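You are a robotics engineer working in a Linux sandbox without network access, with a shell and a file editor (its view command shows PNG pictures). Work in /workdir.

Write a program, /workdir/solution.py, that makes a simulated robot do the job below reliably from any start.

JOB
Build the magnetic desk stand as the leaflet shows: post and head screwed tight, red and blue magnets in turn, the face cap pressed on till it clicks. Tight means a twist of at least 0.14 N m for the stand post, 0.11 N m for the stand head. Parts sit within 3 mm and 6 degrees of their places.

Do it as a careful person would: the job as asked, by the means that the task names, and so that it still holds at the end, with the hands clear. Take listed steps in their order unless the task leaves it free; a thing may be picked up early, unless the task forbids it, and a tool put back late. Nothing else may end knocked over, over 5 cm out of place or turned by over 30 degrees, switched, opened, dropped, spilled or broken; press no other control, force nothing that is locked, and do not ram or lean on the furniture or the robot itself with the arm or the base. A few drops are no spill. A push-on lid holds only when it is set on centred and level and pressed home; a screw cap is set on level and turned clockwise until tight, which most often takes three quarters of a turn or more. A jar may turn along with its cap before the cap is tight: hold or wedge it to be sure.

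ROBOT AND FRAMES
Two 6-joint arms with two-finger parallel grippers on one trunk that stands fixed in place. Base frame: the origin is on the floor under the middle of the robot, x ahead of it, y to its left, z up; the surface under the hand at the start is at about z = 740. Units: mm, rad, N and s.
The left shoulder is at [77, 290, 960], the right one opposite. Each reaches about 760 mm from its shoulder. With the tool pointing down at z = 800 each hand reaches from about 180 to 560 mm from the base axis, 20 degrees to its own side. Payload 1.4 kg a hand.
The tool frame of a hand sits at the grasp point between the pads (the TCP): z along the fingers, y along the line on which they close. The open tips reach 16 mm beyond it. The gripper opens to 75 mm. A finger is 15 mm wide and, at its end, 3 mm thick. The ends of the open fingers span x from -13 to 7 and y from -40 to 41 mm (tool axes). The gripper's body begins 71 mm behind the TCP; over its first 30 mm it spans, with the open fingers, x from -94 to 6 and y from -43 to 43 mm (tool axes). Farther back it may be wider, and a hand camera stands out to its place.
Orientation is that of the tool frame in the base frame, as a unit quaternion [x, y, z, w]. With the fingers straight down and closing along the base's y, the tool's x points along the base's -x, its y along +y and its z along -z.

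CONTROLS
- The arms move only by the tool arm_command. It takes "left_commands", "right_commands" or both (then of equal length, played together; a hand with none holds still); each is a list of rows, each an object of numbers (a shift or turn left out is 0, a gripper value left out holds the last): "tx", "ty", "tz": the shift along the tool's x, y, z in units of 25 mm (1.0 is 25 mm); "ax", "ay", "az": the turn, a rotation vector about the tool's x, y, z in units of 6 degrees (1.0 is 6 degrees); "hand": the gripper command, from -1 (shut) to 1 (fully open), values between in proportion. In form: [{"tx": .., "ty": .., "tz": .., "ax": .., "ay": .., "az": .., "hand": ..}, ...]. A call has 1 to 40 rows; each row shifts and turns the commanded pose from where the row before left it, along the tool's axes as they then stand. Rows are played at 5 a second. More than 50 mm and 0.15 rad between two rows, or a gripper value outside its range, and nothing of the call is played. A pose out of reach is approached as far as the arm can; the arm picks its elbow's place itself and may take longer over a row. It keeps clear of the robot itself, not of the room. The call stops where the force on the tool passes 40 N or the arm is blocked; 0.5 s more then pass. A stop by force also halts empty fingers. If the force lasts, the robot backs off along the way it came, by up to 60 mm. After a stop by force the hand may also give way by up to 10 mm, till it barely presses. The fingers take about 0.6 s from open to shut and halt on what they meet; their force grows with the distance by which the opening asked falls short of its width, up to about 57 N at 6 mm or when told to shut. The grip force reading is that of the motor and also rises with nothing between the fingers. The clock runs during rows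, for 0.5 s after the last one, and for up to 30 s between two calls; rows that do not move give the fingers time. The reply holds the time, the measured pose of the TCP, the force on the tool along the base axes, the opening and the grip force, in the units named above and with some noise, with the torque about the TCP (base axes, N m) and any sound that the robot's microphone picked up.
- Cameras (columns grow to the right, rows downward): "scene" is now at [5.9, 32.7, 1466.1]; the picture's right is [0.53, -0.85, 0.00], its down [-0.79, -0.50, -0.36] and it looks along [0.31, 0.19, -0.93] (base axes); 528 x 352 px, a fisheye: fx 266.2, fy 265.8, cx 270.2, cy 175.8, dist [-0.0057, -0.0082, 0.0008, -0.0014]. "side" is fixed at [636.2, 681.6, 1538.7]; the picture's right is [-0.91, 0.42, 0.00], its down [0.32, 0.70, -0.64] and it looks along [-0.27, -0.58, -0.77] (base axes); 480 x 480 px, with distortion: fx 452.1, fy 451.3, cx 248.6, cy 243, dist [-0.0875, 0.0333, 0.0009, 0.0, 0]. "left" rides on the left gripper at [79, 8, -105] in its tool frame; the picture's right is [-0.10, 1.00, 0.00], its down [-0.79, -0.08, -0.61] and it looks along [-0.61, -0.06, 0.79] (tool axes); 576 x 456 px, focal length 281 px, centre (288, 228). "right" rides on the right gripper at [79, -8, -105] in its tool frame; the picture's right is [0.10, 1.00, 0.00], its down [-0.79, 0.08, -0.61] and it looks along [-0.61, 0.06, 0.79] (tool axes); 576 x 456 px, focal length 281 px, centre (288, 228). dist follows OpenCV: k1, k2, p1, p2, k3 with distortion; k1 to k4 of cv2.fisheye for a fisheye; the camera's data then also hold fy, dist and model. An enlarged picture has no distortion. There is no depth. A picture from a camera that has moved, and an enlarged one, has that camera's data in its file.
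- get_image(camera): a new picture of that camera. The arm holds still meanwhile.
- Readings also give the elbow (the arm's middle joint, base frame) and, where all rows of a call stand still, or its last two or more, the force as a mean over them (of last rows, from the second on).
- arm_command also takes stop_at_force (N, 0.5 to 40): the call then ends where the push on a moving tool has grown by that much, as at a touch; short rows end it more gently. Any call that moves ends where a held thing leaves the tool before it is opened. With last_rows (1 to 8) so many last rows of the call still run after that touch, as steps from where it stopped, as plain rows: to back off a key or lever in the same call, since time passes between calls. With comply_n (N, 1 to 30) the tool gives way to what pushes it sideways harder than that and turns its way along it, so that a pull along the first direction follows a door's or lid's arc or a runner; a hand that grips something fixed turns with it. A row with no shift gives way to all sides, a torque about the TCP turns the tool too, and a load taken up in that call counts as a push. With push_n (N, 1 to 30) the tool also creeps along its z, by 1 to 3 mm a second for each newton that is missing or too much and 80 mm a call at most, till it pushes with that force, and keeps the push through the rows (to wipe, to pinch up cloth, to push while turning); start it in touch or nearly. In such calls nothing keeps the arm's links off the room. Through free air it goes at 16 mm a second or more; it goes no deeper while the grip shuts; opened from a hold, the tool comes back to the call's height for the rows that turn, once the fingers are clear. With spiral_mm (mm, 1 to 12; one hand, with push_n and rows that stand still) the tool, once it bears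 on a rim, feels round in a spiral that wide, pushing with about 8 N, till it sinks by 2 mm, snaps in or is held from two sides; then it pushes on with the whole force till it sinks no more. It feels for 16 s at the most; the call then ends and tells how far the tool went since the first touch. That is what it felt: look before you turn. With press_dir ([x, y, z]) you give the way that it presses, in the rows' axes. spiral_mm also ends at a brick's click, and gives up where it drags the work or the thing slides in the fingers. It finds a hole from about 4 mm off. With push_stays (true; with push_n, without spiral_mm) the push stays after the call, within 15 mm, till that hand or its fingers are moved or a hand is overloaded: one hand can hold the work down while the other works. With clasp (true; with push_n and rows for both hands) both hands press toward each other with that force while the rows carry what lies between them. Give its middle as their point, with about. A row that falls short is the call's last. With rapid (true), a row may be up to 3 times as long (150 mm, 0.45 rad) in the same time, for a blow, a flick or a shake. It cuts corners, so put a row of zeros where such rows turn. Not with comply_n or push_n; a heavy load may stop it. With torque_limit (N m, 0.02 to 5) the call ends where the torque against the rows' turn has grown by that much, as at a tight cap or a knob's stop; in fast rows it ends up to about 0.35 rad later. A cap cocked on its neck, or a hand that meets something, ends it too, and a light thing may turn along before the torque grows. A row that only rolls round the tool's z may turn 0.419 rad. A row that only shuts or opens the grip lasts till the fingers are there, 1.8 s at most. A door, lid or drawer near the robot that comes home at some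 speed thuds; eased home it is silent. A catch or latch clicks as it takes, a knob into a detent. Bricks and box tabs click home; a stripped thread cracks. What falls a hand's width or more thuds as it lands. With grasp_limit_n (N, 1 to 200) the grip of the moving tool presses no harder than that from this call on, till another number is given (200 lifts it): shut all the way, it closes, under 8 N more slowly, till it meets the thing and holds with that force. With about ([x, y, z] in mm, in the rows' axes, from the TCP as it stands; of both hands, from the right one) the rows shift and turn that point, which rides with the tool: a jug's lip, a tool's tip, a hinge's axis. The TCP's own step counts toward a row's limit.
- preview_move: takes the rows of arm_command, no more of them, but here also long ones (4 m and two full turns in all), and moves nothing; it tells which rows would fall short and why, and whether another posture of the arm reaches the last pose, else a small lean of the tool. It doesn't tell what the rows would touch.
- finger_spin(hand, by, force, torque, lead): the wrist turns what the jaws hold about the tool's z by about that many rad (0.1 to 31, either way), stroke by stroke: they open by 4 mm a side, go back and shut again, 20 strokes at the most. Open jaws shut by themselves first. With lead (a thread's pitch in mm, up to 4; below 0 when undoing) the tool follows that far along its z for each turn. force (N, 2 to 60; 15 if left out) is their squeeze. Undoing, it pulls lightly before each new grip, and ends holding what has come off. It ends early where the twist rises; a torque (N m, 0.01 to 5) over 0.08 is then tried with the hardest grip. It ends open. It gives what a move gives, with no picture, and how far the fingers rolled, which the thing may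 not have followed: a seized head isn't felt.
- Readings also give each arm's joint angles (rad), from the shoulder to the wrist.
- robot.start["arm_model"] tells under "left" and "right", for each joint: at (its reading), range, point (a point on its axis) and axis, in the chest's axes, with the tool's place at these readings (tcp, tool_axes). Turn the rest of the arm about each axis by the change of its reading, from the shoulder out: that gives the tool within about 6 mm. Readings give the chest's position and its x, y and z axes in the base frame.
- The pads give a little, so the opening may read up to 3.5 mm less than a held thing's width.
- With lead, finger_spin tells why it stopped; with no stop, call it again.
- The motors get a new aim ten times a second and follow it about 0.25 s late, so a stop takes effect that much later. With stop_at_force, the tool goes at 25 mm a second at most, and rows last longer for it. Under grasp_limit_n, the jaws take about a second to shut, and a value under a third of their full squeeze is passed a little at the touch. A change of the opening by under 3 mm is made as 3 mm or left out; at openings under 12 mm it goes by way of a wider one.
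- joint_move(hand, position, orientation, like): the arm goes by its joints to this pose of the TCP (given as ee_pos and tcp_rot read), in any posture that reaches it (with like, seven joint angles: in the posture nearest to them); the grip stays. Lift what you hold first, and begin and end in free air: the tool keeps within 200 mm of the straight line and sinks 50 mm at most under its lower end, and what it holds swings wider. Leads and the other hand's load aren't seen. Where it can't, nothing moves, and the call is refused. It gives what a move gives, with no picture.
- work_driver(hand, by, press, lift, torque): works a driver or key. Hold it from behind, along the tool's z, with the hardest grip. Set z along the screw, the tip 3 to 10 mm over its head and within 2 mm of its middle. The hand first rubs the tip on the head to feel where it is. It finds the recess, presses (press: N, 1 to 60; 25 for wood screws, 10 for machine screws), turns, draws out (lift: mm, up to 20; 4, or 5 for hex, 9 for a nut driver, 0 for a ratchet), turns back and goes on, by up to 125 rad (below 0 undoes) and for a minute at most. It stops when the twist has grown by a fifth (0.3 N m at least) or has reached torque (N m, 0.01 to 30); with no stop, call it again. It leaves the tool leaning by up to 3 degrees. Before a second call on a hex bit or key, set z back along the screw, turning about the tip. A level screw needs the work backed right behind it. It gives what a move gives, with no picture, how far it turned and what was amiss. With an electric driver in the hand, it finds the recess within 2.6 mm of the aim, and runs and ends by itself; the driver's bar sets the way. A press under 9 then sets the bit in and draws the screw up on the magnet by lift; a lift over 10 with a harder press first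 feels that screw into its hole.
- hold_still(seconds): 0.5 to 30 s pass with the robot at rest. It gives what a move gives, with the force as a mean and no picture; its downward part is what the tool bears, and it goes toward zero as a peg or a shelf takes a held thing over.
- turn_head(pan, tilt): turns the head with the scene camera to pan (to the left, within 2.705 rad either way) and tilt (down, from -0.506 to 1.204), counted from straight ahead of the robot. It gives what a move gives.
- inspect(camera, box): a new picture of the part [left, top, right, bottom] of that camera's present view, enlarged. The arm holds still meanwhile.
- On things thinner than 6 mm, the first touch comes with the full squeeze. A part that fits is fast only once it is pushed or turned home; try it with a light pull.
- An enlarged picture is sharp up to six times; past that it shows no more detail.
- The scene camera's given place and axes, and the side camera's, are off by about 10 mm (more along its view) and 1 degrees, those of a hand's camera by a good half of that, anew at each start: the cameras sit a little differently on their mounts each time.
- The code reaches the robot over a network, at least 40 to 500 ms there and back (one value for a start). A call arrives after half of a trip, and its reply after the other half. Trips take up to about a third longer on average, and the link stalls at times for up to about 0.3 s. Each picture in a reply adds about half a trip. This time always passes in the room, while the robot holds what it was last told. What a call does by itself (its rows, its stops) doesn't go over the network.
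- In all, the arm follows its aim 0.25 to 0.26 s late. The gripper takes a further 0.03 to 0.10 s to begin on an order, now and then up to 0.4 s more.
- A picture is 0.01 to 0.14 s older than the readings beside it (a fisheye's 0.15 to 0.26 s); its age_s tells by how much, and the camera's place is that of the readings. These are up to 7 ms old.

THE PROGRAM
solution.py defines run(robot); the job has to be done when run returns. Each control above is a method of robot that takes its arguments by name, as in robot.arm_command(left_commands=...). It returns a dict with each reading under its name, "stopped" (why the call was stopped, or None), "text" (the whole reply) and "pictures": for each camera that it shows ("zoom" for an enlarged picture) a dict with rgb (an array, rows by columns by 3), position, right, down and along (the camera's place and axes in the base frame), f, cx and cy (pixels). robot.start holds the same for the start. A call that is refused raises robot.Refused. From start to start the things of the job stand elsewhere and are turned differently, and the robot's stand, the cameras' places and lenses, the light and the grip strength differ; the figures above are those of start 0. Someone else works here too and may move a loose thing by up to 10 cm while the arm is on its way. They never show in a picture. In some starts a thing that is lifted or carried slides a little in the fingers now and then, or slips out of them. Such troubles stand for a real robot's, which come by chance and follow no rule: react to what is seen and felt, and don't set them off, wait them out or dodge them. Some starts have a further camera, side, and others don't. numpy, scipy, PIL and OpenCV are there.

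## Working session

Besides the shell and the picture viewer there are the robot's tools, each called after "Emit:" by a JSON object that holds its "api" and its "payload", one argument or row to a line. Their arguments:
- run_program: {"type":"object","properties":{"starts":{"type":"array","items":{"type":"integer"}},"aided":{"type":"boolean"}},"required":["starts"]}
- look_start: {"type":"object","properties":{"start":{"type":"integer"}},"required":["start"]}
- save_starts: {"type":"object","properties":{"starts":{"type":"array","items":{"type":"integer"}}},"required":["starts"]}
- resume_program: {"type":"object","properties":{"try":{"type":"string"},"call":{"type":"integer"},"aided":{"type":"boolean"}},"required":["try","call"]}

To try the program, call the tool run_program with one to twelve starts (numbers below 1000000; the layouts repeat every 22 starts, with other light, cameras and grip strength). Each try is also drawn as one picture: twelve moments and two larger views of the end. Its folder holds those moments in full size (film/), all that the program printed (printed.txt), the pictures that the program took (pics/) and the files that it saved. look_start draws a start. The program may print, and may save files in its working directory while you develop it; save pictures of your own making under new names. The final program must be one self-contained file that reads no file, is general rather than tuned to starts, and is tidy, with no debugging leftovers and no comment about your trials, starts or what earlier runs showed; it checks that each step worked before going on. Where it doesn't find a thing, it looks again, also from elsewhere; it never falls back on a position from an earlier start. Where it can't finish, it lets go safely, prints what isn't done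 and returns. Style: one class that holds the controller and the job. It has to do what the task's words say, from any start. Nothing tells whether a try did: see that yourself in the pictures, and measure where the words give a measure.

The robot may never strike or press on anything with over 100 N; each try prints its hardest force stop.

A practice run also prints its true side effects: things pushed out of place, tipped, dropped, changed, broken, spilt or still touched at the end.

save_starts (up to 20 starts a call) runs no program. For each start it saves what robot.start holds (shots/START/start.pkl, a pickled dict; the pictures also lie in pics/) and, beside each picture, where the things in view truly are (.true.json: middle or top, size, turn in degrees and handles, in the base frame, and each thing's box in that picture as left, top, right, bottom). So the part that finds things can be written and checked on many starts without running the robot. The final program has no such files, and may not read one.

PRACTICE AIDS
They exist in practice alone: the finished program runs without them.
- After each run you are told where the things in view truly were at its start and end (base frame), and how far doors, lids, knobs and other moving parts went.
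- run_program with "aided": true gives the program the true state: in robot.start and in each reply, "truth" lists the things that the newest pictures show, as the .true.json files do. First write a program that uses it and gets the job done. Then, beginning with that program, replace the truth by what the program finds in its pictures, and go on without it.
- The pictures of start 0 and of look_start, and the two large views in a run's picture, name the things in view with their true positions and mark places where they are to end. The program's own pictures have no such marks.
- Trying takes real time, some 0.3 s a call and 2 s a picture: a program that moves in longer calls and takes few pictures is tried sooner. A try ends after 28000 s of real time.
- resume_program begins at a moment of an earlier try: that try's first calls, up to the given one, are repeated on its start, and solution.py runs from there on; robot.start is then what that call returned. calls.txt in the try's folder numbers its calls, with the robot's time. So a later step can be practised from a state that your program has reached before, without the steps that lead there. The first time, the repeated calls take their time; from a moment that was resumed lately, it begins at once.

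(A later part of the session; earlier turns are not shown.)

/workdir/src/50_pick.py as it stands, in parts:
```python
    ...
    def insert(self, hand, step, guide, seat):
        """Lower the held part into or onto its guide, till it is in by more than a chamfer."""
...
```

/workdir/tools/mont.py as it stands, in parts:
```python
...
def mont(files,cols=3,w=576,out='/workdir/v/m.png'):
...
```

Emit:
{"api": "run_program", "payload": {
  "starts": [400,401,402,403,404,405,406,407,408,409,410,411]
}}

```text
start 400: the program ran to its end; ended at 2397 s after 997 calls; force stops 0; side effects: none; picture: runs/052_start400/film.png
truly, at the start (base frame, mm): ballast weight middle [345.0, 185.0, 759.0], turned -87.0 degrees; ballast weight middle [410.0, 185.0, 759.0], turned -94.0 degrees; foot cover middle [458.0, 350.0, 764.0], turned -5.0 degrees; trim ring middle [365.0, 315.0, 757.0], turned -90.0 degrees; red magnet middle [301.0, -2.0, 758.0], turned 76.0 degrees; blue magnet middle [555.0, 2.0, 758.0], turned -70.0 degrees; red magnet middle [584.0, 68.0, 758.0], turned -68.0 degrees; blue magnet middle [370.0, -103.0, 758.0], turned -26.0 degrees; red magnet middle [400.0, -216.0, 758.0], turned -90.0 degrees; blue magnet middle [340.0, -216.0, 758.0], turned -90.0 degrees; stand post middle [515.0, 185.0, 800.0], turned -90.0 degrees; stand head middle [549.0, -128.0, 763.0], turned 178.0 degrees; face cap middle [538.0, -225.0, 760.0], turned -5.0 degrees; desk stand pallet middle [440.0, 50.0, 751.0], turned -90.0 degrees; stand foot middle [480.0, 50.0, 780.0], turned -90.0 degrees
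truly, at the end (base frame, mm): ballast weight middle [507.0, 49.0, 763.0], turned -97.0 degrees; ballast weight middle [461.0, 55.0, 763.0], turned -98.0 degrees; foot cover middle [485.0, 53.0, 774.0], turned -62.0 degrees; trim ring middle [485.0, 53.0, 792.0], turned -132.0 degrees; red magnet middle [481.0, 70.0, 907.0], turned 108.0 degrees; blue magnet middle [488.0, 35.0, 907.0], turned -109.0 degrees; red magnet middle [502.0, 47.0, 907.0], turned -38.0 degrees; blue magnet middle [467.0, 59.0, 907.0], turned 17.0 degrees; red magnet middle [471.0, 41.0, 907.0], turned -68.0 degrees; blue magnet middle [498.0, 64.0, 907.0], turned -80.0 degrees; stand post middle [484.0, 53.0, 845.0], turned -134.0 degrees; stand head middle [484.0, 53.0, 894.0], turned -168.0 degrees; face cap middle [484.0, 53.0, 909.0], turned 32.0 degrees
The desk stand is built.

start 401: the program ran to its end; ended at 2100 s after 1020 calls; force stops 0; side effects: none; picture: runs/052_start401/film.png
truly, at the start (base frame, mm): ballast weight middle [295.0, 185.0, 759.0], turned -87.0 degrees; ballast weight middle [360.0, 185.0, 759.0], turned -94.0 degrees; foot cover middle [457.0, 408.0, 763.0], turned -142.0 degrees; trim ring middle [315.0, 315.0, 757.0], turned -90.0 degrees; red magnet middle [241.0, -132.0, 758.0], turned 79.0 degrees; blue magnet middle [532.0, -125.0, 758.0], turned -122.0 degrees; red magnet middle [226.0, 136.0, 746.0], turned 94.0 degrees; blue magnet middle [265.0, 57.0, 758.0], turned -18.0 degrees; red magnet middle [350.0, -216.0, 758.0], turned -90.0 degrees; blue magnet middle [290.0, -216.0, 758.0], turned -90.0 degrees; stand post middle [465.0, 185.0, 800.0], turned -90.0 degrees; stand head middle [429.0, -102.0, 763.0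], turned -43.0 degrees; face cap middle [465.0, -215.0, 760.0], turned -90.0 degrees; desk stand pallet middle [390.0, 50.0, 751.0], turned -90.0 degrees; stand foot middle [430.0, 50.0, 780.0], turned -90.0 degrees; desk stand leaflet middle [683.0, 129.0, 873.0], turned -82.0 degrees
truly, at the end (base frame, mm): ballast weight middle [446.0, 50.0, 763.0], turned -98.0 degrees; ballast weight middle [401.0, 57.0, 763.0], turned -98.0 degrees; foot cover middle [424.0, 52.0, 774.0], turned 163.0 degrees; trim ring middle [425.0, 52.0, 792.0], turned -136.0 degrees; red magnet middle [440.0, 44.0, 907.0], turned 123.0 degrees; blue magnet middle [408.0, 61.0, 907.0], turned -80.0 degrees; red magnet middle [409.0, 43.0, 907.0], turned 67.0 degrees; blue magnet middle [439.0, 62.0, 907.0], turned -8.0 degrees; red magnet middle [423.0, 71.0, 907.0], turned -58.0 degrees; blue magnet middle [425.0, 34.0, 907.0], turned -28.0 degrees; stand post middle [424.0, 52.0, 845.0], turned -131.0 degrees; stand head middle [424.0, 52.0, 894.0], turned -58.0 degrees; face cap middle [424.0, 52.0, 909.0], turned -54.0 degrees; blue t-shirt middle [557.0, 653.0, 784.0], its own corners (two of the hem, then the upper outer ends) [[463.0, 645.0, 743.0], [567.0, 671.0, 742.0], [476.0, 528.0, 752.0], [489.0, 712.0, 741.0]], the middle of its top edge [666.0, 621.0, 744.0], 12% lying open
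The desk stand is built.

start 402: the program ran to its end; ended at 2069 s after 1065 calls; force stops 0; side effects: none; picture: runs/052_start402/film.png
truly, at the start (base frame, mm): ballast weight middle [445.0, 235.0, 759.0], turned -87.0 degrees; ballast weight middle [510.0, 235.0, 759.0], turned -94.0 degrees; foot cover middle [569.0, 453.0, 764.0], turned 141.0 degrees; trim ring middle [465.0, 365.0, 757.0], turned -90.0 degrees; red magnet middle [457.0, -37.0, 758.0], turned 111.0 degrees; blue magnet middle [675.0, -92.0, 758.0], turned 127.0 degrees; red magnet middle [380.0, 156.0, 746.0], turned 88.0 degrees; blue magnet middle [384.0, 44.0, 746.0], turned 88.0 degrees; red magnet middle [500.0, -166.0, 758.0], turned -90.0 degrees; blue magnet middle [440.0, -166.0, 758.0], turned -90.0 degrees; stand post middle [615.0, 235.0, 800.0], turned -90.0 degrees; stand head middle [595.0, -24.0, 763.0], turned 178.0 degrees; face cap middle [711.0, -191.0, 755.0], turned 77.0 degrees; desk stand pallet middle [540.0, 100.0, 751.0], turned -90.0 degrees; stand foot middle [580.0, 100.0, 780.0], turned -90.0 degrees
truly, at the end (base frame, mm): ballast weight middle [555.0, 99.0, 763.0], turned -98.0 degrees; ballast weight middle [601.0, 93.0, 763.0], turned -98.0 degrees; foot cover middle [578.0, 96.0, 774.0], turned 83.0 degrees; trim ring middle [579.0, 97.0, 792.0], turned -106.0 degrees; red magnet middle [595.0, 103.0, 907.0], turned 134.0 degrees; blue magnet middle [561.0, 89.0, 907.0], turned 119.0 degrees; red magnet middle [576.0, 79.0, 907.0], turned 79.0 degrees; blue magnet middle [593.0, 86.0, 907.0], turned -134.0 degrees; red magnet middle [564.0, 108.0, 907.0], turned -59.0 degrees; blue magnet middle [581.0, 114.0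, 907.0], turned -37.0 degrees; stand post middle [578.0, 96.0, 845.0], turned -124.0 degrees; stand head middle [578.0, 96.0, 894.0], turned 172.0 degrees; face cap middle [578.0, 96.0, 909.0], turned 109.0 degrees
The desk stand is built.

start 403: the program ran to its end; ended at 2014 s after 984 calls; force stops 0; side effects: none; picture: runs/052_start403/film.png
truly, at the start (base frame, mm): ballast weight middle [345.0, 185.0, 759.0], turned -87.0 degrees; ballast weight middle [410.0, 185.0, 759.0], turned -94.0 degrees; foot cover middle [513.0, 380.0, 764.0], turned 39.0 degrees; trim ring middle [365.0, 315.0, 757.0], turned -90.0 degrees; red magnet middle [299.0, -129.0, 758.0], turned 13.0 degrees; blue magnet middle [374.0, -201.0, 758.0], turned 92.0 degrees; red magnet middle [550.0, -2.0, 758.0], turned -79.0 degrees; blue magnet middle [306.0, 39.0, 758.0], turned -81.0 degrees; red magnet middle [400.0, -216.0, 758.0], turned -90.0 degrees; blue magnet middle [340.0, -216.0, 758.0], turned -90.0 degrees; stand post middle [515.0, 185.0, 800.0], turned -90.0 degrees; stand head middle [471.0, -168.0, 763.0], turned 36.0 degrees; face cap middle [567.0, -246.0, 760.0], turned 119.0 degrees; desk stand pallet middle [440.0, 50.0, 751.0], turned -90.0 degrees; stand foot middle [480.0, 50.0, 780.0], turned -90.0 degrees
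truly, at the end (base frame, mm): ballast weight middle [498.0, 47.0, 763.0], turned -96.0 degrees; ballast weight middle [453.0, 52.0, 763.0], turned -97.0 degrees; foot cover middle [476.0, 49.0, 774.0], turned -14.0 degrees; trim ring middle [477.0, 50.0, 792.0], turned -131.0 degrees; red magnet middle [480.0, 67.0, 907.0], turned 41.0 degrees; blue magnet middle [493.0, 54.0, 907.0], turned 81.0 degrees; red magnet middle [489.0, 37.0, 907.0], turned -93.0 degrees; blue magnet middle [463.0, 62.0, 907.0], turned -90.0 degrees; red magnet middle [459.0, 44.0, 907.0], turned -32.0 degrees; blue magnet middle [473.0, 32.0, 907.0], turned -42.0 degrees; stand post middle [476.0, 49.0, 845.0], turned -116.0 degrees; stand head middle [476.0, 49.0, 894.0], turned 48.0 degrees; face cap middle [476.0, 49.0, 909.0], turned 161.0 degrees
The desk stand is built.

start 404: the program ran to its end; ended at 1575 s after 861 calls; force stops 0; side effects: none; picture: runs/052_start404/film.png
truly, at the start (base frame, mm): ballast weight middle [295.0, 285.0, 759.0], turned -87.0 degrees; ballast weight middle [360.0, 285.0, 759.0], turned -94.0 degrees; foot cover middle [415.0, 457.0, 764.0], turned 61.0 degrees; trim ring middle [315.0, 415.0, 757.0], turned -90.0 degrees; red magnet middle [537.0, -30.0, 758.0], turned -101.0 degrees; blue magnet middle [347.0, -32.0, 758.0], turned -16.0 degrees; red magnet middle [266.0, 8.0, 758.0], turned 21.0 degrees; blue magnet middle [295.0, 131.0, 758.0], turned -137.0 degrees; red magnet middle [350.0, -116.0, 758.0], turned -90.0 degrees; blue magnet middle [290.0, -116.0, 758.0], turned -90.0 degrees; stand post middle [465.0, 285.0, 800.0], turned -90.0 degrees; stand head middle [437.0, -68.0, 763.0], turned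 129.0 degrees; face cap middle [553.0, -158.0, 756.0], turned 153.0 degrees; desk stand pallet middle [390.0, 150.0, 751.0], turned -90.0 degrees; stand foot middle [430.0, 150.0, 780.0], turned -90.0 degrees; desk stand leaflet middle [689.0, 240.0, 873.0], turned -95.0 degrees
truly, at the end (base frame, mm): ballast weight middle [417.0, 158.0, 763.0], turned -96.0 degrees; ballast weight middle [462.0, 153.0, 763.0], turned -96.0 degrees; foot cover middle [440.0, 155.0, 774.0], turned -4.0 degrees; trim ring middle [440.0, 155.0, 792.0], turned -144.0 degrees; red magnet middle [449.0, 139.0, 907.0], turned -92.0 degrees; blue magnet middle [431.0, 139.0, 907.0], turned 4.0 degrees; red magnet middle [449.0, 170.0, 907.0], turned 60.0 degrees; blue magnet middle [458.0, 154.0, 907.0], turned 172.0 degrees; red magnet middle [422.0, 155.0, 907.0], turned -50.0 degrees; blue magnet middle [431.0, 170.0, 907.0], turned 0.0 degrees; stand post middle [440.0, 155.0, 845.0], turned -124.0 degrees; stand head middle [440.0, 155.0, 894.0], turned 149.0 degrees; face cap middle [440.0, 155.0, 909.0], turned -148.0 degrees; desk stand pallet middle [390.0, 150.0, 751.0], turned -90.0 degrees
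The desk stand is built.

start 405: the program ran to its end; ended at 1904 s after 906 calls; force stops 0; side effects: none; picture: runs/052_start405/film.png
truly, at the start (base frame, mm): ballast weight middle [295.0, 185.0, 759.0], turned -87.0 degrees; ballast weight middle [360.0, 185.0, 759.0], turned -94.0 degrees; foot cover middle [418.0, 368.0, 764.0], turned 38.0 degrees; trim ring middle [315.0, 315.0, 757.0], turned -90.0 degrees; red magnet middle [496.0, -70.0, 758.0], turned -85.0 degrees; blue magnet middle [367.0, -122.0, 758.0], turned 5.0 degrees; red magnet middle [466.0, -35.0, 758.0], turned 15.0 degrees; blue magnet middle [247.0, -102.0, 758.0], turned 154.0 degrees; red magnet middle [350.0, -216.0, 758.0], turned -90.0 degrees; blue magnet middle [290.0, -216.0, 758.0], turned -90.0 degrees; stand post middle [465.0, 185.0, 800.0], turned -90.0 degrees; stand head middle [429.0, -126.0, 763.0], turned -51.0 degrees; face cap middle [520.0, -218.0, 760.0], turned -85.0 degrees; desk stand pallet middle [390.0, 50.0, 751.0], turned -90.0 degrees; stand foot middle [430.0, 50.0, 780.0], turned -90.0 degrees; desk stand leaflet middle [684.0, 69.0, 873.0], turned -94.0 degrees
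truly, at the end (base frame, mm): ballast weight middle [405.0, 52.0, 763.0], turned -95.0 degrees; ballast weight middle [451.0, 47.0, 763.0], turned -95.0 degrees; foot cover middle [429.0, 49.0, 774.0], turned -13.0 degrees; trim ring middle [428.0, 49.0, 792.0], turned -133.0 degrees; red magnet middle [413.0, 59.0, 907.0], turned -66.0 degrees; blue magnet middle [430.0, 67.0, 907.0], turned 63.0 degrees; red magnet middle [444.0, 58.0, 907.0], turned -27.0 degrees; blue magnet middle [413.0, 40.0, 907.0], turned 165.0 degrees; red magnet middle [428.0, 31.0, 907.0], turned -61.0 degrees; blue magnet middle [444.0, 40.0, 907.0], turned -104.0 degrees; stand post middle [429.0, 49.0, 845.0], turned -126.0 degrees; stand head middle [429.0, 49.0, 894.0], turned -62.0 degrees; face cap middle [429.0, 49.0, 909.0], turned -52.0 degrees; blue t-shirt middle [556.0, 653.0, 784.0], its own corners (two of the hem, then the upper outer ends) [[463.0, 645.0, 743.0], [567.0, 671.0, 742.0], [476.0, 528.0, 752.0], [488.0, 712.0, 741.0]], the middle of its top edge [666.0, 622.0, 744.0], 12% lying open
The desk stand is built.

start 406: the program ran to its end; ended at 1852 s after 971 calls; force stops 0; side effects: none; picture: runs/052_start406/film.png
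truly, at the start (base frame, mm): ballast weight middle [245.0, 185.0, 759.0], turned -87.0 degrees; ballast weight middle [310.0, 185.0, 759.0], turned -94.0 degrees; foot cover middle [423.0, 368.0, 764.0], turned -14.0 degrees; trim ring middle [265.0, 315.0, 757.0], turned -90.0 degrees; red magnet middle [472.0, 30.0, 758.0], turned 131.0 degrees; blue magnet middle [489.0, -204.0, 758.0], turned 163.0 degrees; red magnet middle [226.0, -29.0, 758.0], turned -85.0 degrees; blue magnet middle [205.0, 17.0, 758.0], turned -81.0 degrees; red magnet middle [300.0, -216.0, 758.0], turned -90.0 degrees; blue magnet middle [240.0, -216.0, 758.0], turned -90.0 degrees; stand post middle [415.0, 185.0, 800.0], turned -90.0 degrees; stand head middle [430.0, -98.0, 763.0], turned -95.0 degrees; face cap middle [415.0, -215.0, 760.0], turned -90.0 degrees; stand foot middle [380.0, 50.0, 780.0], turned -90.0 degrees; desk stand pallet middle [340.0, 50.0, 751.0], turned -90.0 degrees; desk stand leaflet middle [644.0, 102.0, 873.0], turned -94.0 degrees
truly, at the end (base frame, mm): ballast weight middle [350.0, 52.0, 763.0], turned -97.0 degrees; ballast weight middle [395.0, 45.0, 763.0], turned -97.0 degrees; foot cover middle [374.0, 48.0, 774.0], turned -71.0 degrees; trim ring middle [374.0, 49.0, 792.0], turned 170.0 degrees; red magnet middle [391.0, 52.0, 907.0], turned 143.0 degrees; blue magnet middle [355.0, 45.0, 907.0], turned -117.0 degrees; red magnet middle [367.0, 31.0, 907.0], turned -112.0 degrees; blue magnet middle [385.0, 35.0, 907.0], turned -8.0 degrees; red magnet middle [361.0, 62.0, 907.0], turned -68.0 degrees; blue magnet middle [380.0, 65.0, 907.0], turned -18.0 degrees; stand post middle [373.0, 48.0, 845.0], turned -130.0 degrees; stand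 head middle [373.0, 48.0, 894.0], turned -79.0 degrees; face cap middle [373.0, 48.0, 909.0], turned -32.0 degrees; blue t-shirt middle [506.0, 653.0, 784.0], its own corners (two of the hem, then the upper outer ends) [[413.0, 645.0, 743.0], [517.0, 671.0, 742.0], [426.0, 528.0, 752.0], [438.0, 712.0, 741.0]], the middle of its top edge [616.0, 622.0, 744.0], 12% lying open
The desk stand is built.

start 407: the program ran to its end; ended at 2148 s after 1011 calls; force stops 0; side effects: none; picture: runs/052_start407/film.png
truly, at the start (base frame, mm): ballast weight middle [295.0, 135.0, 759.0], turned -87.0 degrees; ballast weight middle [360.0, 135.0, 759.0], turned -94.0 degrees; foot cover middle [455.0, 265.0, 764.0], turned -90.0 degrees; trim ring middle [315.0, 265.0, 757.0], turned -90.0 degrees; red magnet middle [295.0, 63.0, 758.0], turned 163.0 degrees; blue magnet middle [397.0, -246.0, 758.0], turned -23.0 degrees; red magnet middle [259.0, -195.0, 758.0], turned 69.0 degrees; blue magnet middle [343.0, -133.0, 758.0], turned 144.0 degrees; red magnet middle [350.0, -266.0, 758.0], turned -90.0 degrees; blue magnet middle [290.0, -266.0, 758.0], turned -90.0 degrees; stand post middle [465.0, 135.0, 800.0], turned -90.0 degrees; stand head middle [258.0, -105.0, 763.0], turned 119.0 degrees; face cap middle [551.0, -278.0, 757.0], turned 41.0 degrees; desk stand pallet middle [390.0, 0.0, 751.0], turned -90.0 degrees; stand foot middle [430.0, 0.0, 780.0], turned -90.0 degrees; desk stand leaflet middle [693.0, 25.0, 873.0], turned -95.0 degrees
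truly, at the end (base frame, mm): ballast weight middle [411.0, -1.0, 763.0], turned -94.0 degrees; ballast weight middle [457.0, -6.0, 763.0], turned -94.0 degrees; foot cover middle [434.0, -3.0, 774.0], turned -134.0 degrees; trim ring middle [435.0, -3.0, 792.0], turned -127.0 degrees; red magnet middle [451.0, 3.0, 907.0], turned 176.0 degrees; blue magnet middle [437.0, 14.0, 907.0], turned -29.0 degrees; red magnet middle [432.0, -22.0, 907.0], turned 99.0 degrees; blue magnet middle [449.0, -14.0, 907.0], turned 158.0 degrees; red magnet middle [420.0, 7.0, 907.0], turned -62.0 degrees; blue magnet middle [418.0, -10.0, 907.0], turned -28.0 degrees; stand post middle [435.0, -3.0, 845.0], turned -129.0 degrees; stand head middle [435.0, -3.0, 894.0], turned 114.0 degrees; face cap middle [435.0, -3.0, 909.0], turned 60.0 degrees; blue t-shirt middle [557.0, 603.0, 784.0], its own corners (two of the hem, then the upper outer ends) [[463.0, 595.0, 743.0], [567.0, 621.0, 742.0], [476.0, 478.0, 752.0], [489.0, 662.0, 741.0]], the middle of its top edge [666.0, 571.0, 744.0], 12% lying open
The desk stand is built.

start 408: the program ran to its end; ended at 2294 s after 1165 calls; force stops 0; side effects: none; picture: runs/052_start408/film.png
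truly, at the start (base frame, mm): ballast weight middle [395.0, 135.0, 759.0], turned -87.0 degrees; ballast weight middle [460.0, 135.0, 759.0], turned -94.0 degrees; foot cover middle [583.0, 346.0, 764.0], turned 68.0 degrees; trim ring middle [415.0, 265.0, 757.0], turned -90.0 degrees; red magnet middle [435.0, -234.0, 758.0], turned 127.0 degrees; blue magnet middle [386.0, -229.0, 758.0], turned 179.0 degrees; red magnet middle [356.0, -179.0, 758.0], turned -164.0 degrees; blue magnet middle [330.0, 15.0, 746.0], turned -90.0 degrees; red magnet middle [450.0, -266.0, 758.0], turned -90.0 degrees; blue magnet middle [390.0, -266.0, 758.0], turned -90.0 degrees; stand post middle [565.0, 135.0, 800.0], turned -90.0 degrees; stand head middle [531.0, -188.0, 763.0], turned -167.0 degrees; face cap middle [656.0, -264.0, 756.0], turned 26.0 degrees; desk stand pallet middle [490.0, 0.0, 751.0], turned -90.0 degrees; stand foot middle [530.0, 0.0, 780.0], turned -90.0 degrees
truly, at the end (base frame, mm): ballast weight middle [554.0, -10.0, 763.0], turned -95.0 degrees; ballast weight middle [509.0, -4.0, 763.0], turned -95.0 degrees; foot cover middle [532.0, -7.0, 774.0], turned 32.0 degrees; trim ring middle [532.0, -7.0, 792.0], turned -116.0 degrees; red magnet middle [524.0, 9.0, 907.0], turned -166.0 degrees; blue magnet middle [543.0, 7.0, 907.0], turned -155.0 degrees; red magnet middle [523.0, -22.0, 907.0], turned -157.0 degrees; blue magnet middle [540.0, -23.0, 907.0], turned 70.0 degrees; red magnet middle [550.0, -8.0, 907.0], turned -96.0 degrees; blue magnet middle [514.0, -6.0, 907.0], turned -14.0 degrees; stand post middle [532.0, -7.0, 845.0], turned -118.0 degrees; stand head middle [532.0, -7.0, 894.0], turned -154.0 degrees; face cap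 middle [532.0, -7.0, 909.0], turned 52.0 degrees
The desk stand is built.

start 409: the program ran to its end; ended at 2659 s after 1072 calls; force stops 0; side effects: none; picture: runs/052_start409/film.png
truly, at the start (base frame, mm): ballast weight middle [395.0, 235.0, 759.0], turned -87.0 degrees; ballast weight middle [460.0, 235.0, 759.0], turned -94.0 degrees; foot cover middle [534.0, 410.0, 764.0], turned 35.0 degrees; trim ring middle [415.0, 365.0, 757.0], turned -90.0 degrees; red magnet middle [613.0, -61.0, 758.0], turned -75.0 degrees; blue magnet middle [657.0, 29.0, 746.0], turned -169.0 degrees; red magnet middle [626.0, -32.0, 758.0], turned 173.0 degrees; blue magnet middle [486.0, -58.0, 758.0], turned 108.0 degrees; red magnet middle [450.0, -166.0, 758.0], turned -90.0 degrees; blue magnet middle [390.0, -166.0, 758.0], turned -90.0 degrees; stand post middle [565.0, 235.0, 800.0], turned -90.0 degrees; stand head middle [389.0, -94.0, 763.0], turned -161.0 degrees; face cap middle [588.0, -209.0, 760.0], turned -140.0 degrees; desk stand pallet middle [490.0, 100.0, 751.0], turned -90.0 degrees; stand foot middle [530.0, 100.0, 780.0], turned -90.0 degrees
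truly, at the end (base frame, mm): ballast weight middle [495.0, 101.0, 763.0], turned -98.0 degrees; ballast weight middle [541.0, 96.0, 763.0], turned -98.0 degrees; foot cover middle [518.0, 98.0, 774.0], turned -14.0 degrees; trim ring middle [518.0, 98.0, 792.0], turned -136.0 degrees; red magnet middle [537.0, 97.0, 907.0], turned -66.0 degrees; blue magnet middle [500.0, 99.0, 907.0], turned 162.0 degrees; red magnet middle [510.0, 115.0, 907.0], turned 152.0 degrees; blue magnet middle [527.0, 83.0, 907.0], turned -172.0 degrees; red magnet middle [508.0, 83.0, 907.0], turned -62.0 degrees; blue magnet middle [528.0, 113.0, 907.0], turned -62.0 degrees; stand post middle [518.0, 98.0, 845.0], turned -130.0 degrees; stand head middle [518.0, 98.0, 894.0], turned -152.0 degrees; face cap middle [518.0, 98.0, 909.0], turned -119.0 degrees
The desk stand is built.

start 410: the program ran to its end; ended at 2270 s after 1122 calls; force stops 0; side effects: none; picture: runs/052_start410/film.png
truly, at the start (base frame, mm): ballast weight middle [295.0, 135.0, 759.0], turned -87.0 degrees; ballast weight middle [360.0, 135.0, 759.0], turned -94.0 degrees; foot cover middle [444.0, 309.0, 764.0], turned 135.0 degrees; trim ring middle [315.0, 265.0, 757.0], turned -90.0 degrees; red magnet middle [539.0, -224.0, 758.0], turned 158.0 degrees; blue magnet middle [570.0, -237.0, 746.0], turned -83.0 degrees; red magnet middle [318.0, -147.0, 758.0], turned 61.0 degrees; blue magnet middle [226.0, -58.0, 746.0], turned 89.0 degrees; red magnet middle [350.0, -266.0, 758.0], turned -90.0 degrees; blue magnet middle [290.0, -266.0, 758.0], turned -90.0 degrees; stand post middle [465.0, 135.0, 800.0], turned -90.0 degrees; stand head middle [422.0, -144.0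, 763.0], turned -18.0 degrees; face cap middle [513.0, -315.0, 760.0], turned 124.0 degrees; blue t-shirt middle [556.0, 603.0, 784.0], its own corners (two of the hem, then the upper outer ends) [[463.0, 595.0, 743.0], [567.0, 621.0, 742.0], [476.0, 478.0, 752.0], [488.0, 662.0, 741.0]], the middle of its top edge [666.0, 572.0, 744.0], 12% lying open
truly, at the end (base frame, mm): ballast weight middle [399.0, 1.0, 763.0], turned -97.0 degrees; ballast weight middle [444.0, -6.0, 763.0], turned -97.0 degrees; foot cover middle [422.0, -2.0, 774.0], turned 88.0 degrees; trim ring middle [422.0, -3.0, 792.0], turned -135.0 degrees; red magnet middle [418.0, -20.0, 907.0], turned -175.0 degrees; blue magnet middle [435.0, -15.0, 907.0], turned -102.0 degrees; red magnet middle [409.0, 10.0, 907.0], turned 68.0 degrees; blue magnet middle [427.0, 14.0, 907.0], turned -147.0 degrees; red magnet middle [439.0, 2.0, 907.0], turned -53.0 degrees; blue magnet middle [405.0, -8.0, 907.0], turned -23.0 degrees; stand post middle [422.0, -3.0, 845.0], turned -130.0 degrees; stand head middle [422.0, -3.0, 894.0], turned -13.0 degrees; face cap middle [422.0, -3.0, 909.0], turned 178.0 degrees; blue t-shirt middle [556.0, 603.0, 784.0], its own corners (two of the hem, then the upper outer ends) [[463.0, 595.0, 743.0], [567.0, 621.0, 742.0], [476.0, 478.0, 752.0], [488.0, 662.0, 741.0]], the middle of its top edge [666.0, 572.0, 744.0], 12% lying open
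The desk stand is built.

start 411: the program ran to its end; ended at 1889 s after 1008 calls; force stops 0; side effects: none; picture: runs/052_start411/film.png
truly, at the start (base frame, mm): ballast weight middle [295.0, 135.0, 759.0], turned -87.0 degrees; ballast weight middle [360.0, 135.0, 759.0], turned -94.0 degrees; foot cover middle [412.0, 326.0, 764.0], turned -166.0 degrees; trim ring middle [315.0, 265.0, 757.0], turned -90.0 degrees; red magnet middle [560.0, 76.0, 746.0], turned -64.0 degrees; blue magnet middle [228.0, -200.0, 746.0], turned 85.0 degrees; red magnet middle [537.0, -35.0, 758.0], turned 176.0 degrees; blue magnet middle [314.0, -159.0, 758.0], turned -175.0 degrees; red magnet middle [350.0, -266.0, 758.0], turned -90.0 degrees; blue magnet middle [290.0, -266.0, 758.0], turned -90.0 degrees; stand post middle [465.0, 135.0, 800.0], turned -90.0 degrees; stand head middle [455.0, -176.0, 763.0], turned -23.0 degrees; face cap middle [509.0, -290.0, 760.0], turned -62.0 degrees; desk stand pallet middle [390.0, 0.0, 751.0], turned -90.0 degrees; stand foot middle [430.0, 0.0, 780.0], turned -90.0 degrees; desk stand leaflet middle [684.0, 68.0, 873.0], turned -90.0 degrees
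truly, at the end (base frame, mm): ballast weight middle [408.0, 0.0, 763.0], turned -96.0 degrees; ballast weight middle [454.0, -5.0, 763.0], turned -96.0 degrees; foot cover middle [432.0, -3.0, 774.0], turned 149.0 degrees; trim ring middle [432.0, -4.0, 792.0], turned -128.0 degrees; red magnet middle [435.0, 14.0, 907.0], turned -80.0 degrees; blue magnet middle [449.0, 1.0, 907.0], turned -61.0 degrees; red magnet middle [444.0, -16.0, 907.0], turned -177.0 degrees; blue magnet middle [418.0, 9.0, 907.0], turned -163.0 degrees; red magnet middle [414.0, -8.0, 907.0], turned -54.0 degrees; blue magnet middle [427.0, -21.0, 907.0], turned -145.0 degrees; stand post middle [431.0, -3.0, 845.0], turned -118.0 degrees; stand head middle [431.0, -3.0, 894.0], turned -14.0 degrees; face cap middle [431.0, -3.0, 909.0], turned -22.0 degrees; blue t-shirt middle [557.0, 603.0, 784.0], its own corners (two of the hem, then the upper outer ends) [[463.0, 595.0, 743.0], [567.0, 621.0, 742.0], [476.0, 478.0, 752.0], [489.0, 662.0, 741.0]], the middle of its top edge [666.0, 571.0, 744.0], 12% lying open
The desk stand is built.
```

```bash
cd /workdir && ls runs/052_start400 && cat tools/retries.py | head -60; for s in 400 401 402 403 404 405 406 407 408 409 410 411; do echo -n "$s: turn_head "; grep -c turn_head runs/052_start$s/calls.txt; done; head -5 runs/052_start400/calls.txt | cut -c1-300; cat runs/052_start400/printed.txt
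```

```text
calls.txt
film
film.png
pics
printed.txt
solution.py
"""montage of the last pictures before each extra survey of clean runs: retries.py RUNPREFIX [n]"""
import sys,glob,numpy as np
from PIL import Image,ImageDraw
sys.path.insert(0,'/workdir/tools');from mont import mont
K=int(sys.argv[2]) if len(sys.argv)>2 else 3;ims=[]
for d in sorted(glob.glob('/workdir/runs/%s*'%sys.argv[1])):
    P=sorted(glob.glob(d+'/pics/*.png'),key=lambda f:int(f.split('/')[-1].split('_')[0]))[4:]
    S=[i for i,f in enumerate(P) if 'scene' in f][3:]
    for i in S[:int(sys.argv[3]) if len(sys.argv)>3 else 2]:
        for f in P[i-K:i]:
            im=Image.open(f).convert('RGB').resize((250,198),Image.LANCZOS);ImageDraw.Draw(im).text((3,3),d[-3:]+' '+f.split('/')[-1][:-9],fill=(255,255,0));ims.append(np.array(im))
mont(ims,6,250);print(len(ims))
400: turn_head 4
401: turn_head 5
402: turn_head 4
403: turn_head 5
404: turn_head 3
405: turn_head 3
406: turn_head 4
407: turn_head 4
408: turn_head 7
409: turn_head 7
410: turn_head 5
411: turn_head 4
1 4.7 s arm_command
2 7.2 s arm_command
3 9.3 s arm_command
4 14.3 s arm_command
5 16.0 s turn_head
The desk stand is built.
```

```bash
cd /workdir && cat > /tmp/chk.py <<'E'
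import numpy as np
D={400:((484,53),[(481,70),(502,47),(471,41)],[(488,35),(467,59),(498,64)]),
401:((424,52),[(440,44),(409,43),(423,71)],[(408,61),(439,62),(425,34)]),
402:((578,96),[(595,103),(576,79),(564,108)],[(561,89),(593,86),(581,114)]),
403:((476,49),[(480,67),(489,37),(459,44)],[(493,54),(463,62),(473,32)]),
404:((440,155),[(449,139),(449,170),(422,155)],[(431,139),(458,154),(431,170)]),
405:((429,49),[(413,59),(444,58),(428,31)],[(430,67),(413,40),(444,40)]),
406:((373,48),[(391,52),(367,31),(361,62)],[(355,45),(385,35),(380,65)]),
407:((435,-3),[(451,3),(432,-22),(420,7)],[(437,14),(449,-14),(418,-10)]),
408:((532,-7),[(524,9),(523,-22),(550,-8)],[(543,7),(540,-23),(514,-6)]),
409:((518,98),[(537,97),(510,115),(508,83)],[(500,99),(527,83),(528,113)]),
410:((422,-3),[(418,-20),(409,10),(439,2)],[(435,-15),(427,14),(405,-8)]),
411:((431,-3),[(435,14),(444,-16),(414,-8)],[(449,1),(418,9),(427,-21)])}
for s,(c,r,b) in D.items():
    m=sorted((np.degrees(np.arctan2(p[1]-c[1],p[0]-c[0])),k,np.hypot(p[1]-c[1],p[0]-c[0])) for k,l in (('R',r),('B',b)) for p in l)
    print(s,''.join(x[1] for x in m),np.round(np.diff([x[0] for x in m])),np.round([x[2] for x in m],1))
E
python3 /tmp/chk.py
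```

```text
400 RBRBRB [60. 59. 57. 62. 61.] [17.7 18.4 19.  17.8 17.3 18. ]
401 RBRBRB [62. 60. 60. 59. 58.] [17.5 18.  17.9 18.  19.  18.4]
402 BRBRBR [61. 63. 56. 58. 59.] [18.4 17.1 18.  18.4 18.2 18.4]
403 RBRBRB [64. 57. 59. 61. 58.] [17.7 17.3 17.7 17.7 18.4 18.4]
404 BRBRBR [59. 57. 62. 62. 59.] [18.4 18.4 18.  17.5 17.5 18. ]
405 BRBRBR [57. 62. 62. 56. 61.] [18.4 18.  17.5 17.5 18.  18.9]
406 BRBRBR [61. 62. 60. 55. 63.] [18.2 18.  17.7 18.4 18.4 18.4]
407 BRBRBR [59. 61. 59. 63. 63.] [18.4 19.2 17.8 17.1 17.1 18. ]
408 RBRBRB [58. 60. 55. 65. 60.] [17.5 17.9 18.  17.8 17.9 18. ]
409 RBRBRB [65. 56. 59. 59. 62.] [18.  17.5 19.  18.  18.8 18. ]
410 BRBRBR [60. 61. 59. 57. 61.] [17.7 17.5 17.7 17.7 17.7 18.4]
411 RBRBRB [61. 58. 58. 64. 61.] [17.7 18.4 18.4 18.4 17.5 17.7]
```

```bash
cd /workdir && python3 tools/retries.py 052 3 4
```

```text
57
```

View /workdir/v/m.png

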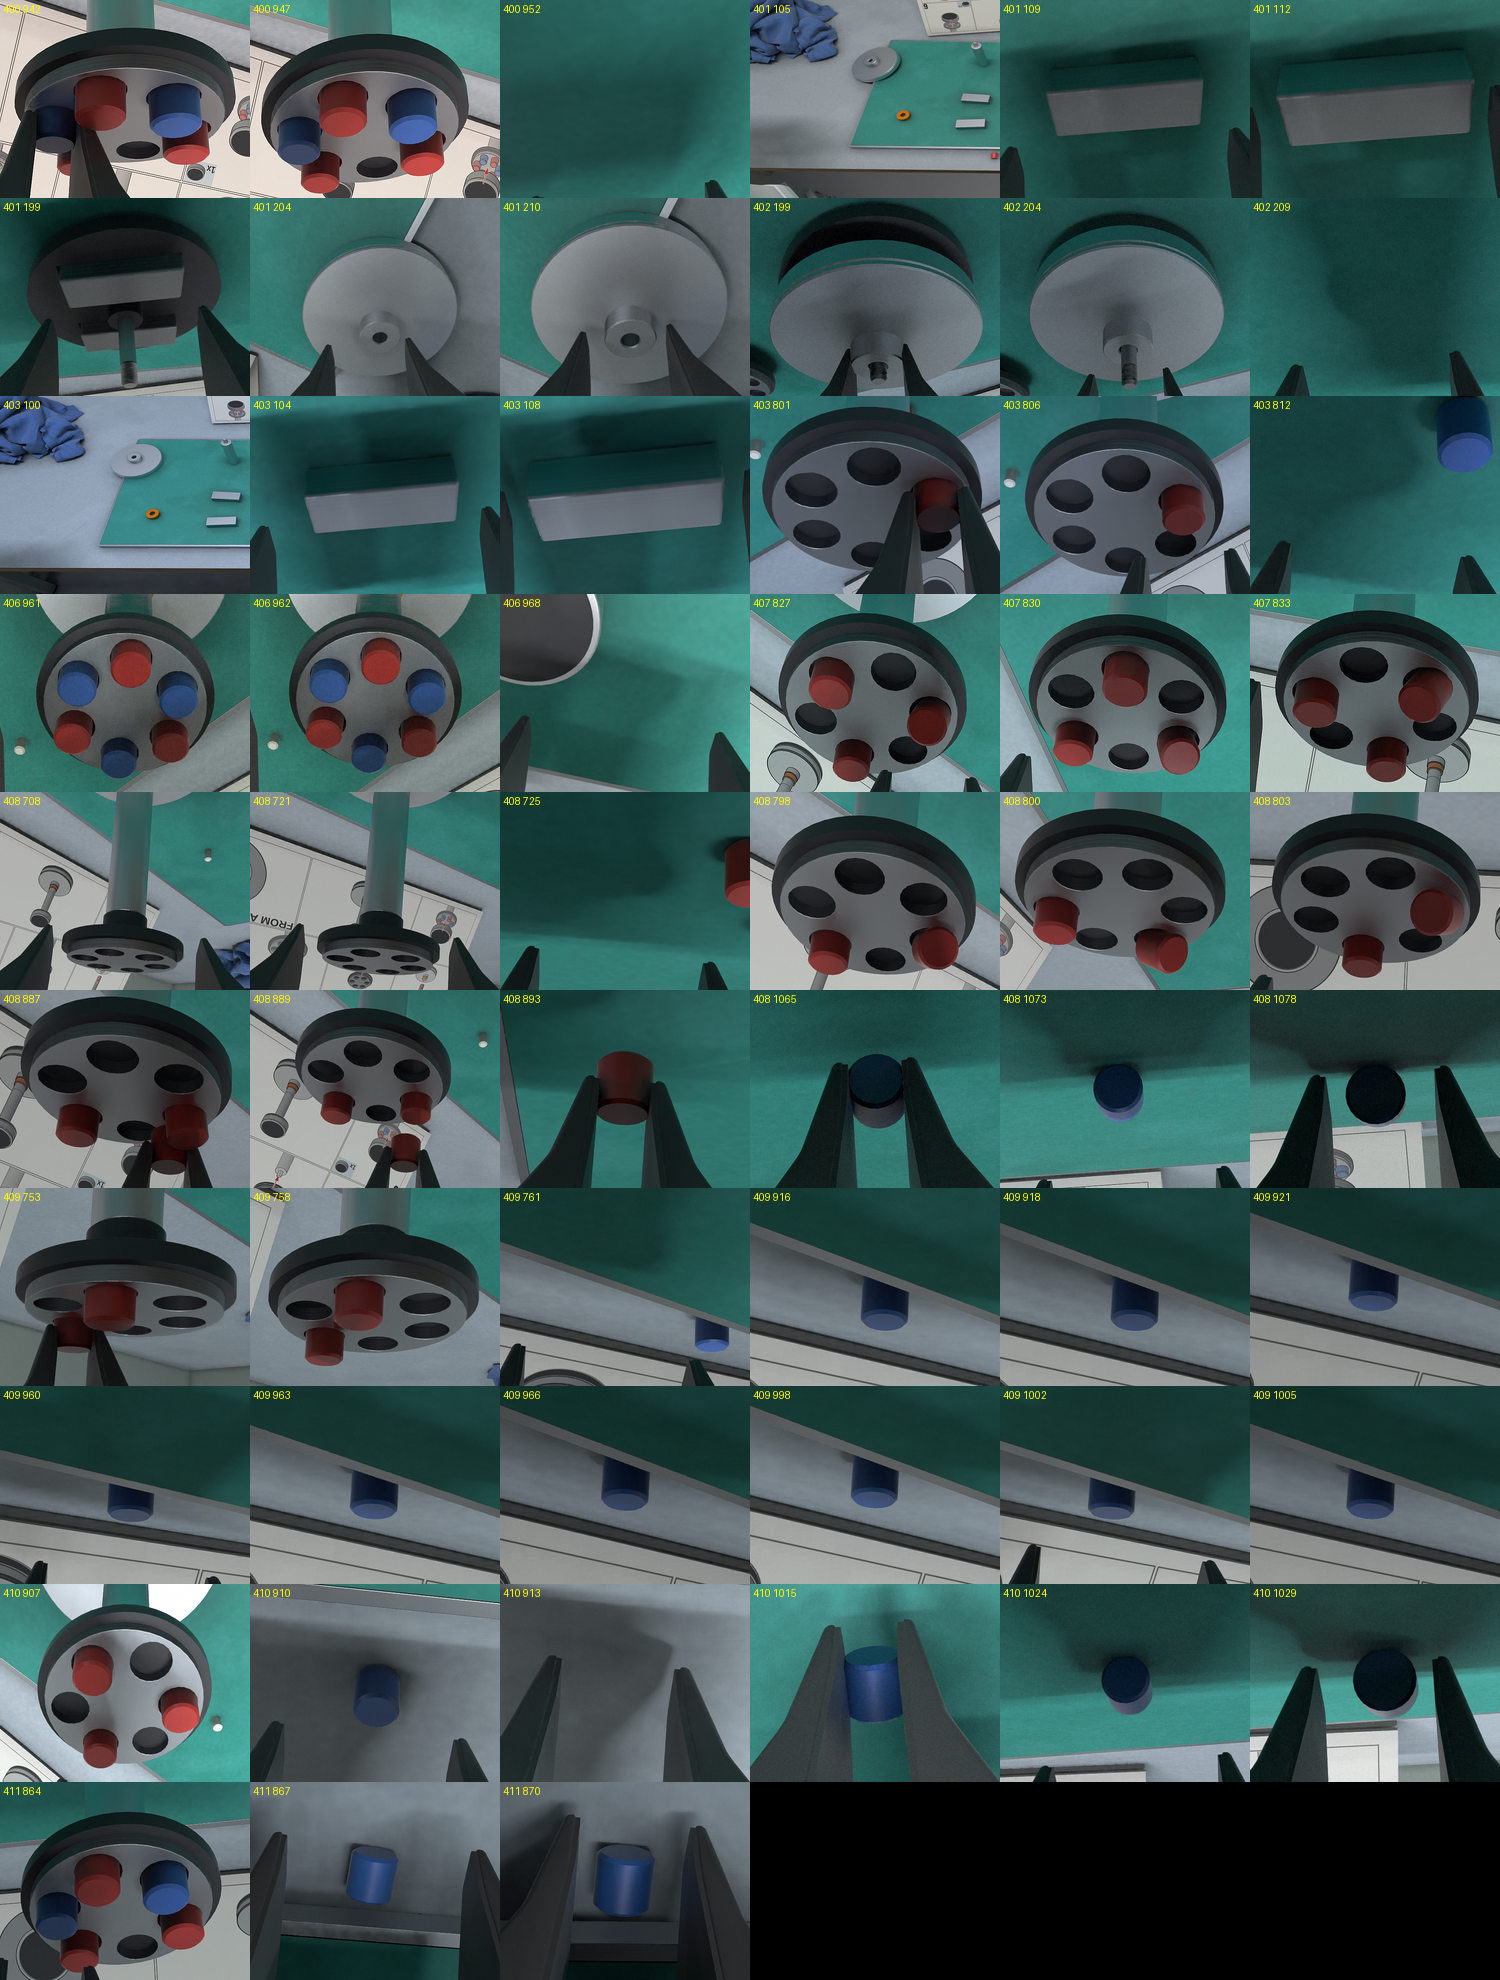

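```bash
cd /workdir && cat > /tmp/after.py <<'E'
import sys,glob,numpy as np
from PIL import Image,ImageDraw
sys.path.insert(0,'/workdir/tools');from mont import mont
ims=[]
for s,n in [a.split(':') for a in sys.argv[1:]]:
    d='/workdir/runs/052_start'+s;n=int(n)
    num=lambda f:int(f.split('/')[-1].split('_')[0])
    P=[f for f in sorted(glob.glob(d+'/pics/*.png'),key=num) if num(f)>=n][:7]
    print(s,[f.split('/')[-1][:-4] for f in P])
    for f in P:
        im=Image.open(f).convert('RGB').resize((280,222),Image.LANCZOS);ImageDraw.Draw(im).text((3,3),s+' '+f.split('/')[-1][:-4],fill=(255,255,0));ims.append(np.array(im))
mont(ims,7,280)
E
python3 /tmp/after.py 401:112 401:210 403:108 408:1078 410:1029 411:870 409:921; grep -n "Trouble(" src/*.py | cut -c1-170
```

```text
401 ['112_zoom', '125_scene', '126_zoom', '127_zoom', '128_zoom', '132_zoom', '135_zoom']
401 ['210_zoom', '232_scene', '233_zoom', '234_zoom', '235_zoom', '238_zoom', '242_zoom']
403 ['108_zoom', '121_scene', '122_zoom', '123_zoom', '124_zoom', '128_zoom', '131_zoom']
408 ['1078_zoom', '1098_scene', '1099_zoom', '1100_zoom', '1101_zoom', '1104_zoom', '1114_zoom']
410 ['1029_zoom', '1050_scene', '1051_zoom', '1052_zoom', '1053_zoom', '1056_zoom', '1066_zoom']
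411 ['870_zoom', '891_scene', '892_zoom', '893_zoom', '894_zoom', '897_zoom', '900_zoom']
409 ['921_zoom', '929_scene', '930_zoom', '931_zoom', '932_zoom', '935_zoom', '940_zoom']
src/25_find.py:82:        raise Trouble("the pallet is not seen")
src/25_find.py:87:        raise Trouble("the pallet is not seen")
src/25_find.py:97:        raise Trouble("the pallet is not seen")
src/30_ctrl.py:79:            raise Trouble("the place is out of reach")
src/30_ctrl.py:125:                raise Trouble("the arm did not get there: " + (self.now["stopped"] or "out of reach"))
src/30_ctrl.py:191:            raise Trouble("the hand cannot be lined up")
src/30_ctrl.py:384:        raise Trouble("the %s camera does not show its fingertips" % hand)
src/30_ctrl.py:393:            raise Trouble("the foot has been moved")
src/30_ctrl.py:416:            raise Trouble("the %s camera does not show the foot" % hand)
src/40_survey.py:179:                raise Trouble("the foot is not seen")
src/40_survey.py:196:        raise Trouble("no %s is found" % kind)
src/50_pick.py:128:            raise Trouble("the %s is not where it was" % kind)
src/50_pick.py:153:            raise Trouble("the %s is not seen in the hand" % part["kind"])
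src/50_pick.py:193:            raise Trouble("the fingers did not close on the %s" % kind)
src/50_pick.py:243:        raise Trouble("no hand can look there")
src/50_pick.py:264:        raise Trouble("the %s cannot be taken" % step.kind)
src/50_pick.py:282:            raise Trouble("the stand is not seen")
src/50_pick.py:330:        raise Trouble("the %s does not go in" % part["kind"])
src/50_pick.py:364:        raise Trouble("the %s does not sit right" % part["kind"])
src/60_screw.py:60:            raise Trouble("the %s is not seen on the %s" % (kind, guide["kind"]))
src/60_screw.py:89:            raise Trouble("no hand can turn the %s" % kind)
src/60_screw.py:107:                raise Trouble("the fingers did not close on the %s" % kind)
src/60_screw.py:124:            raise Trouble("the %s does not come tight" % kind)
src/60_screw.py:128:            raise Trouble("the %s has jammed on its thread" % kind)
src/60_screw.py:151:            raise Trouble("the cap does not click")
src/70_job.py:47:        raise Trouble(str(last))
```

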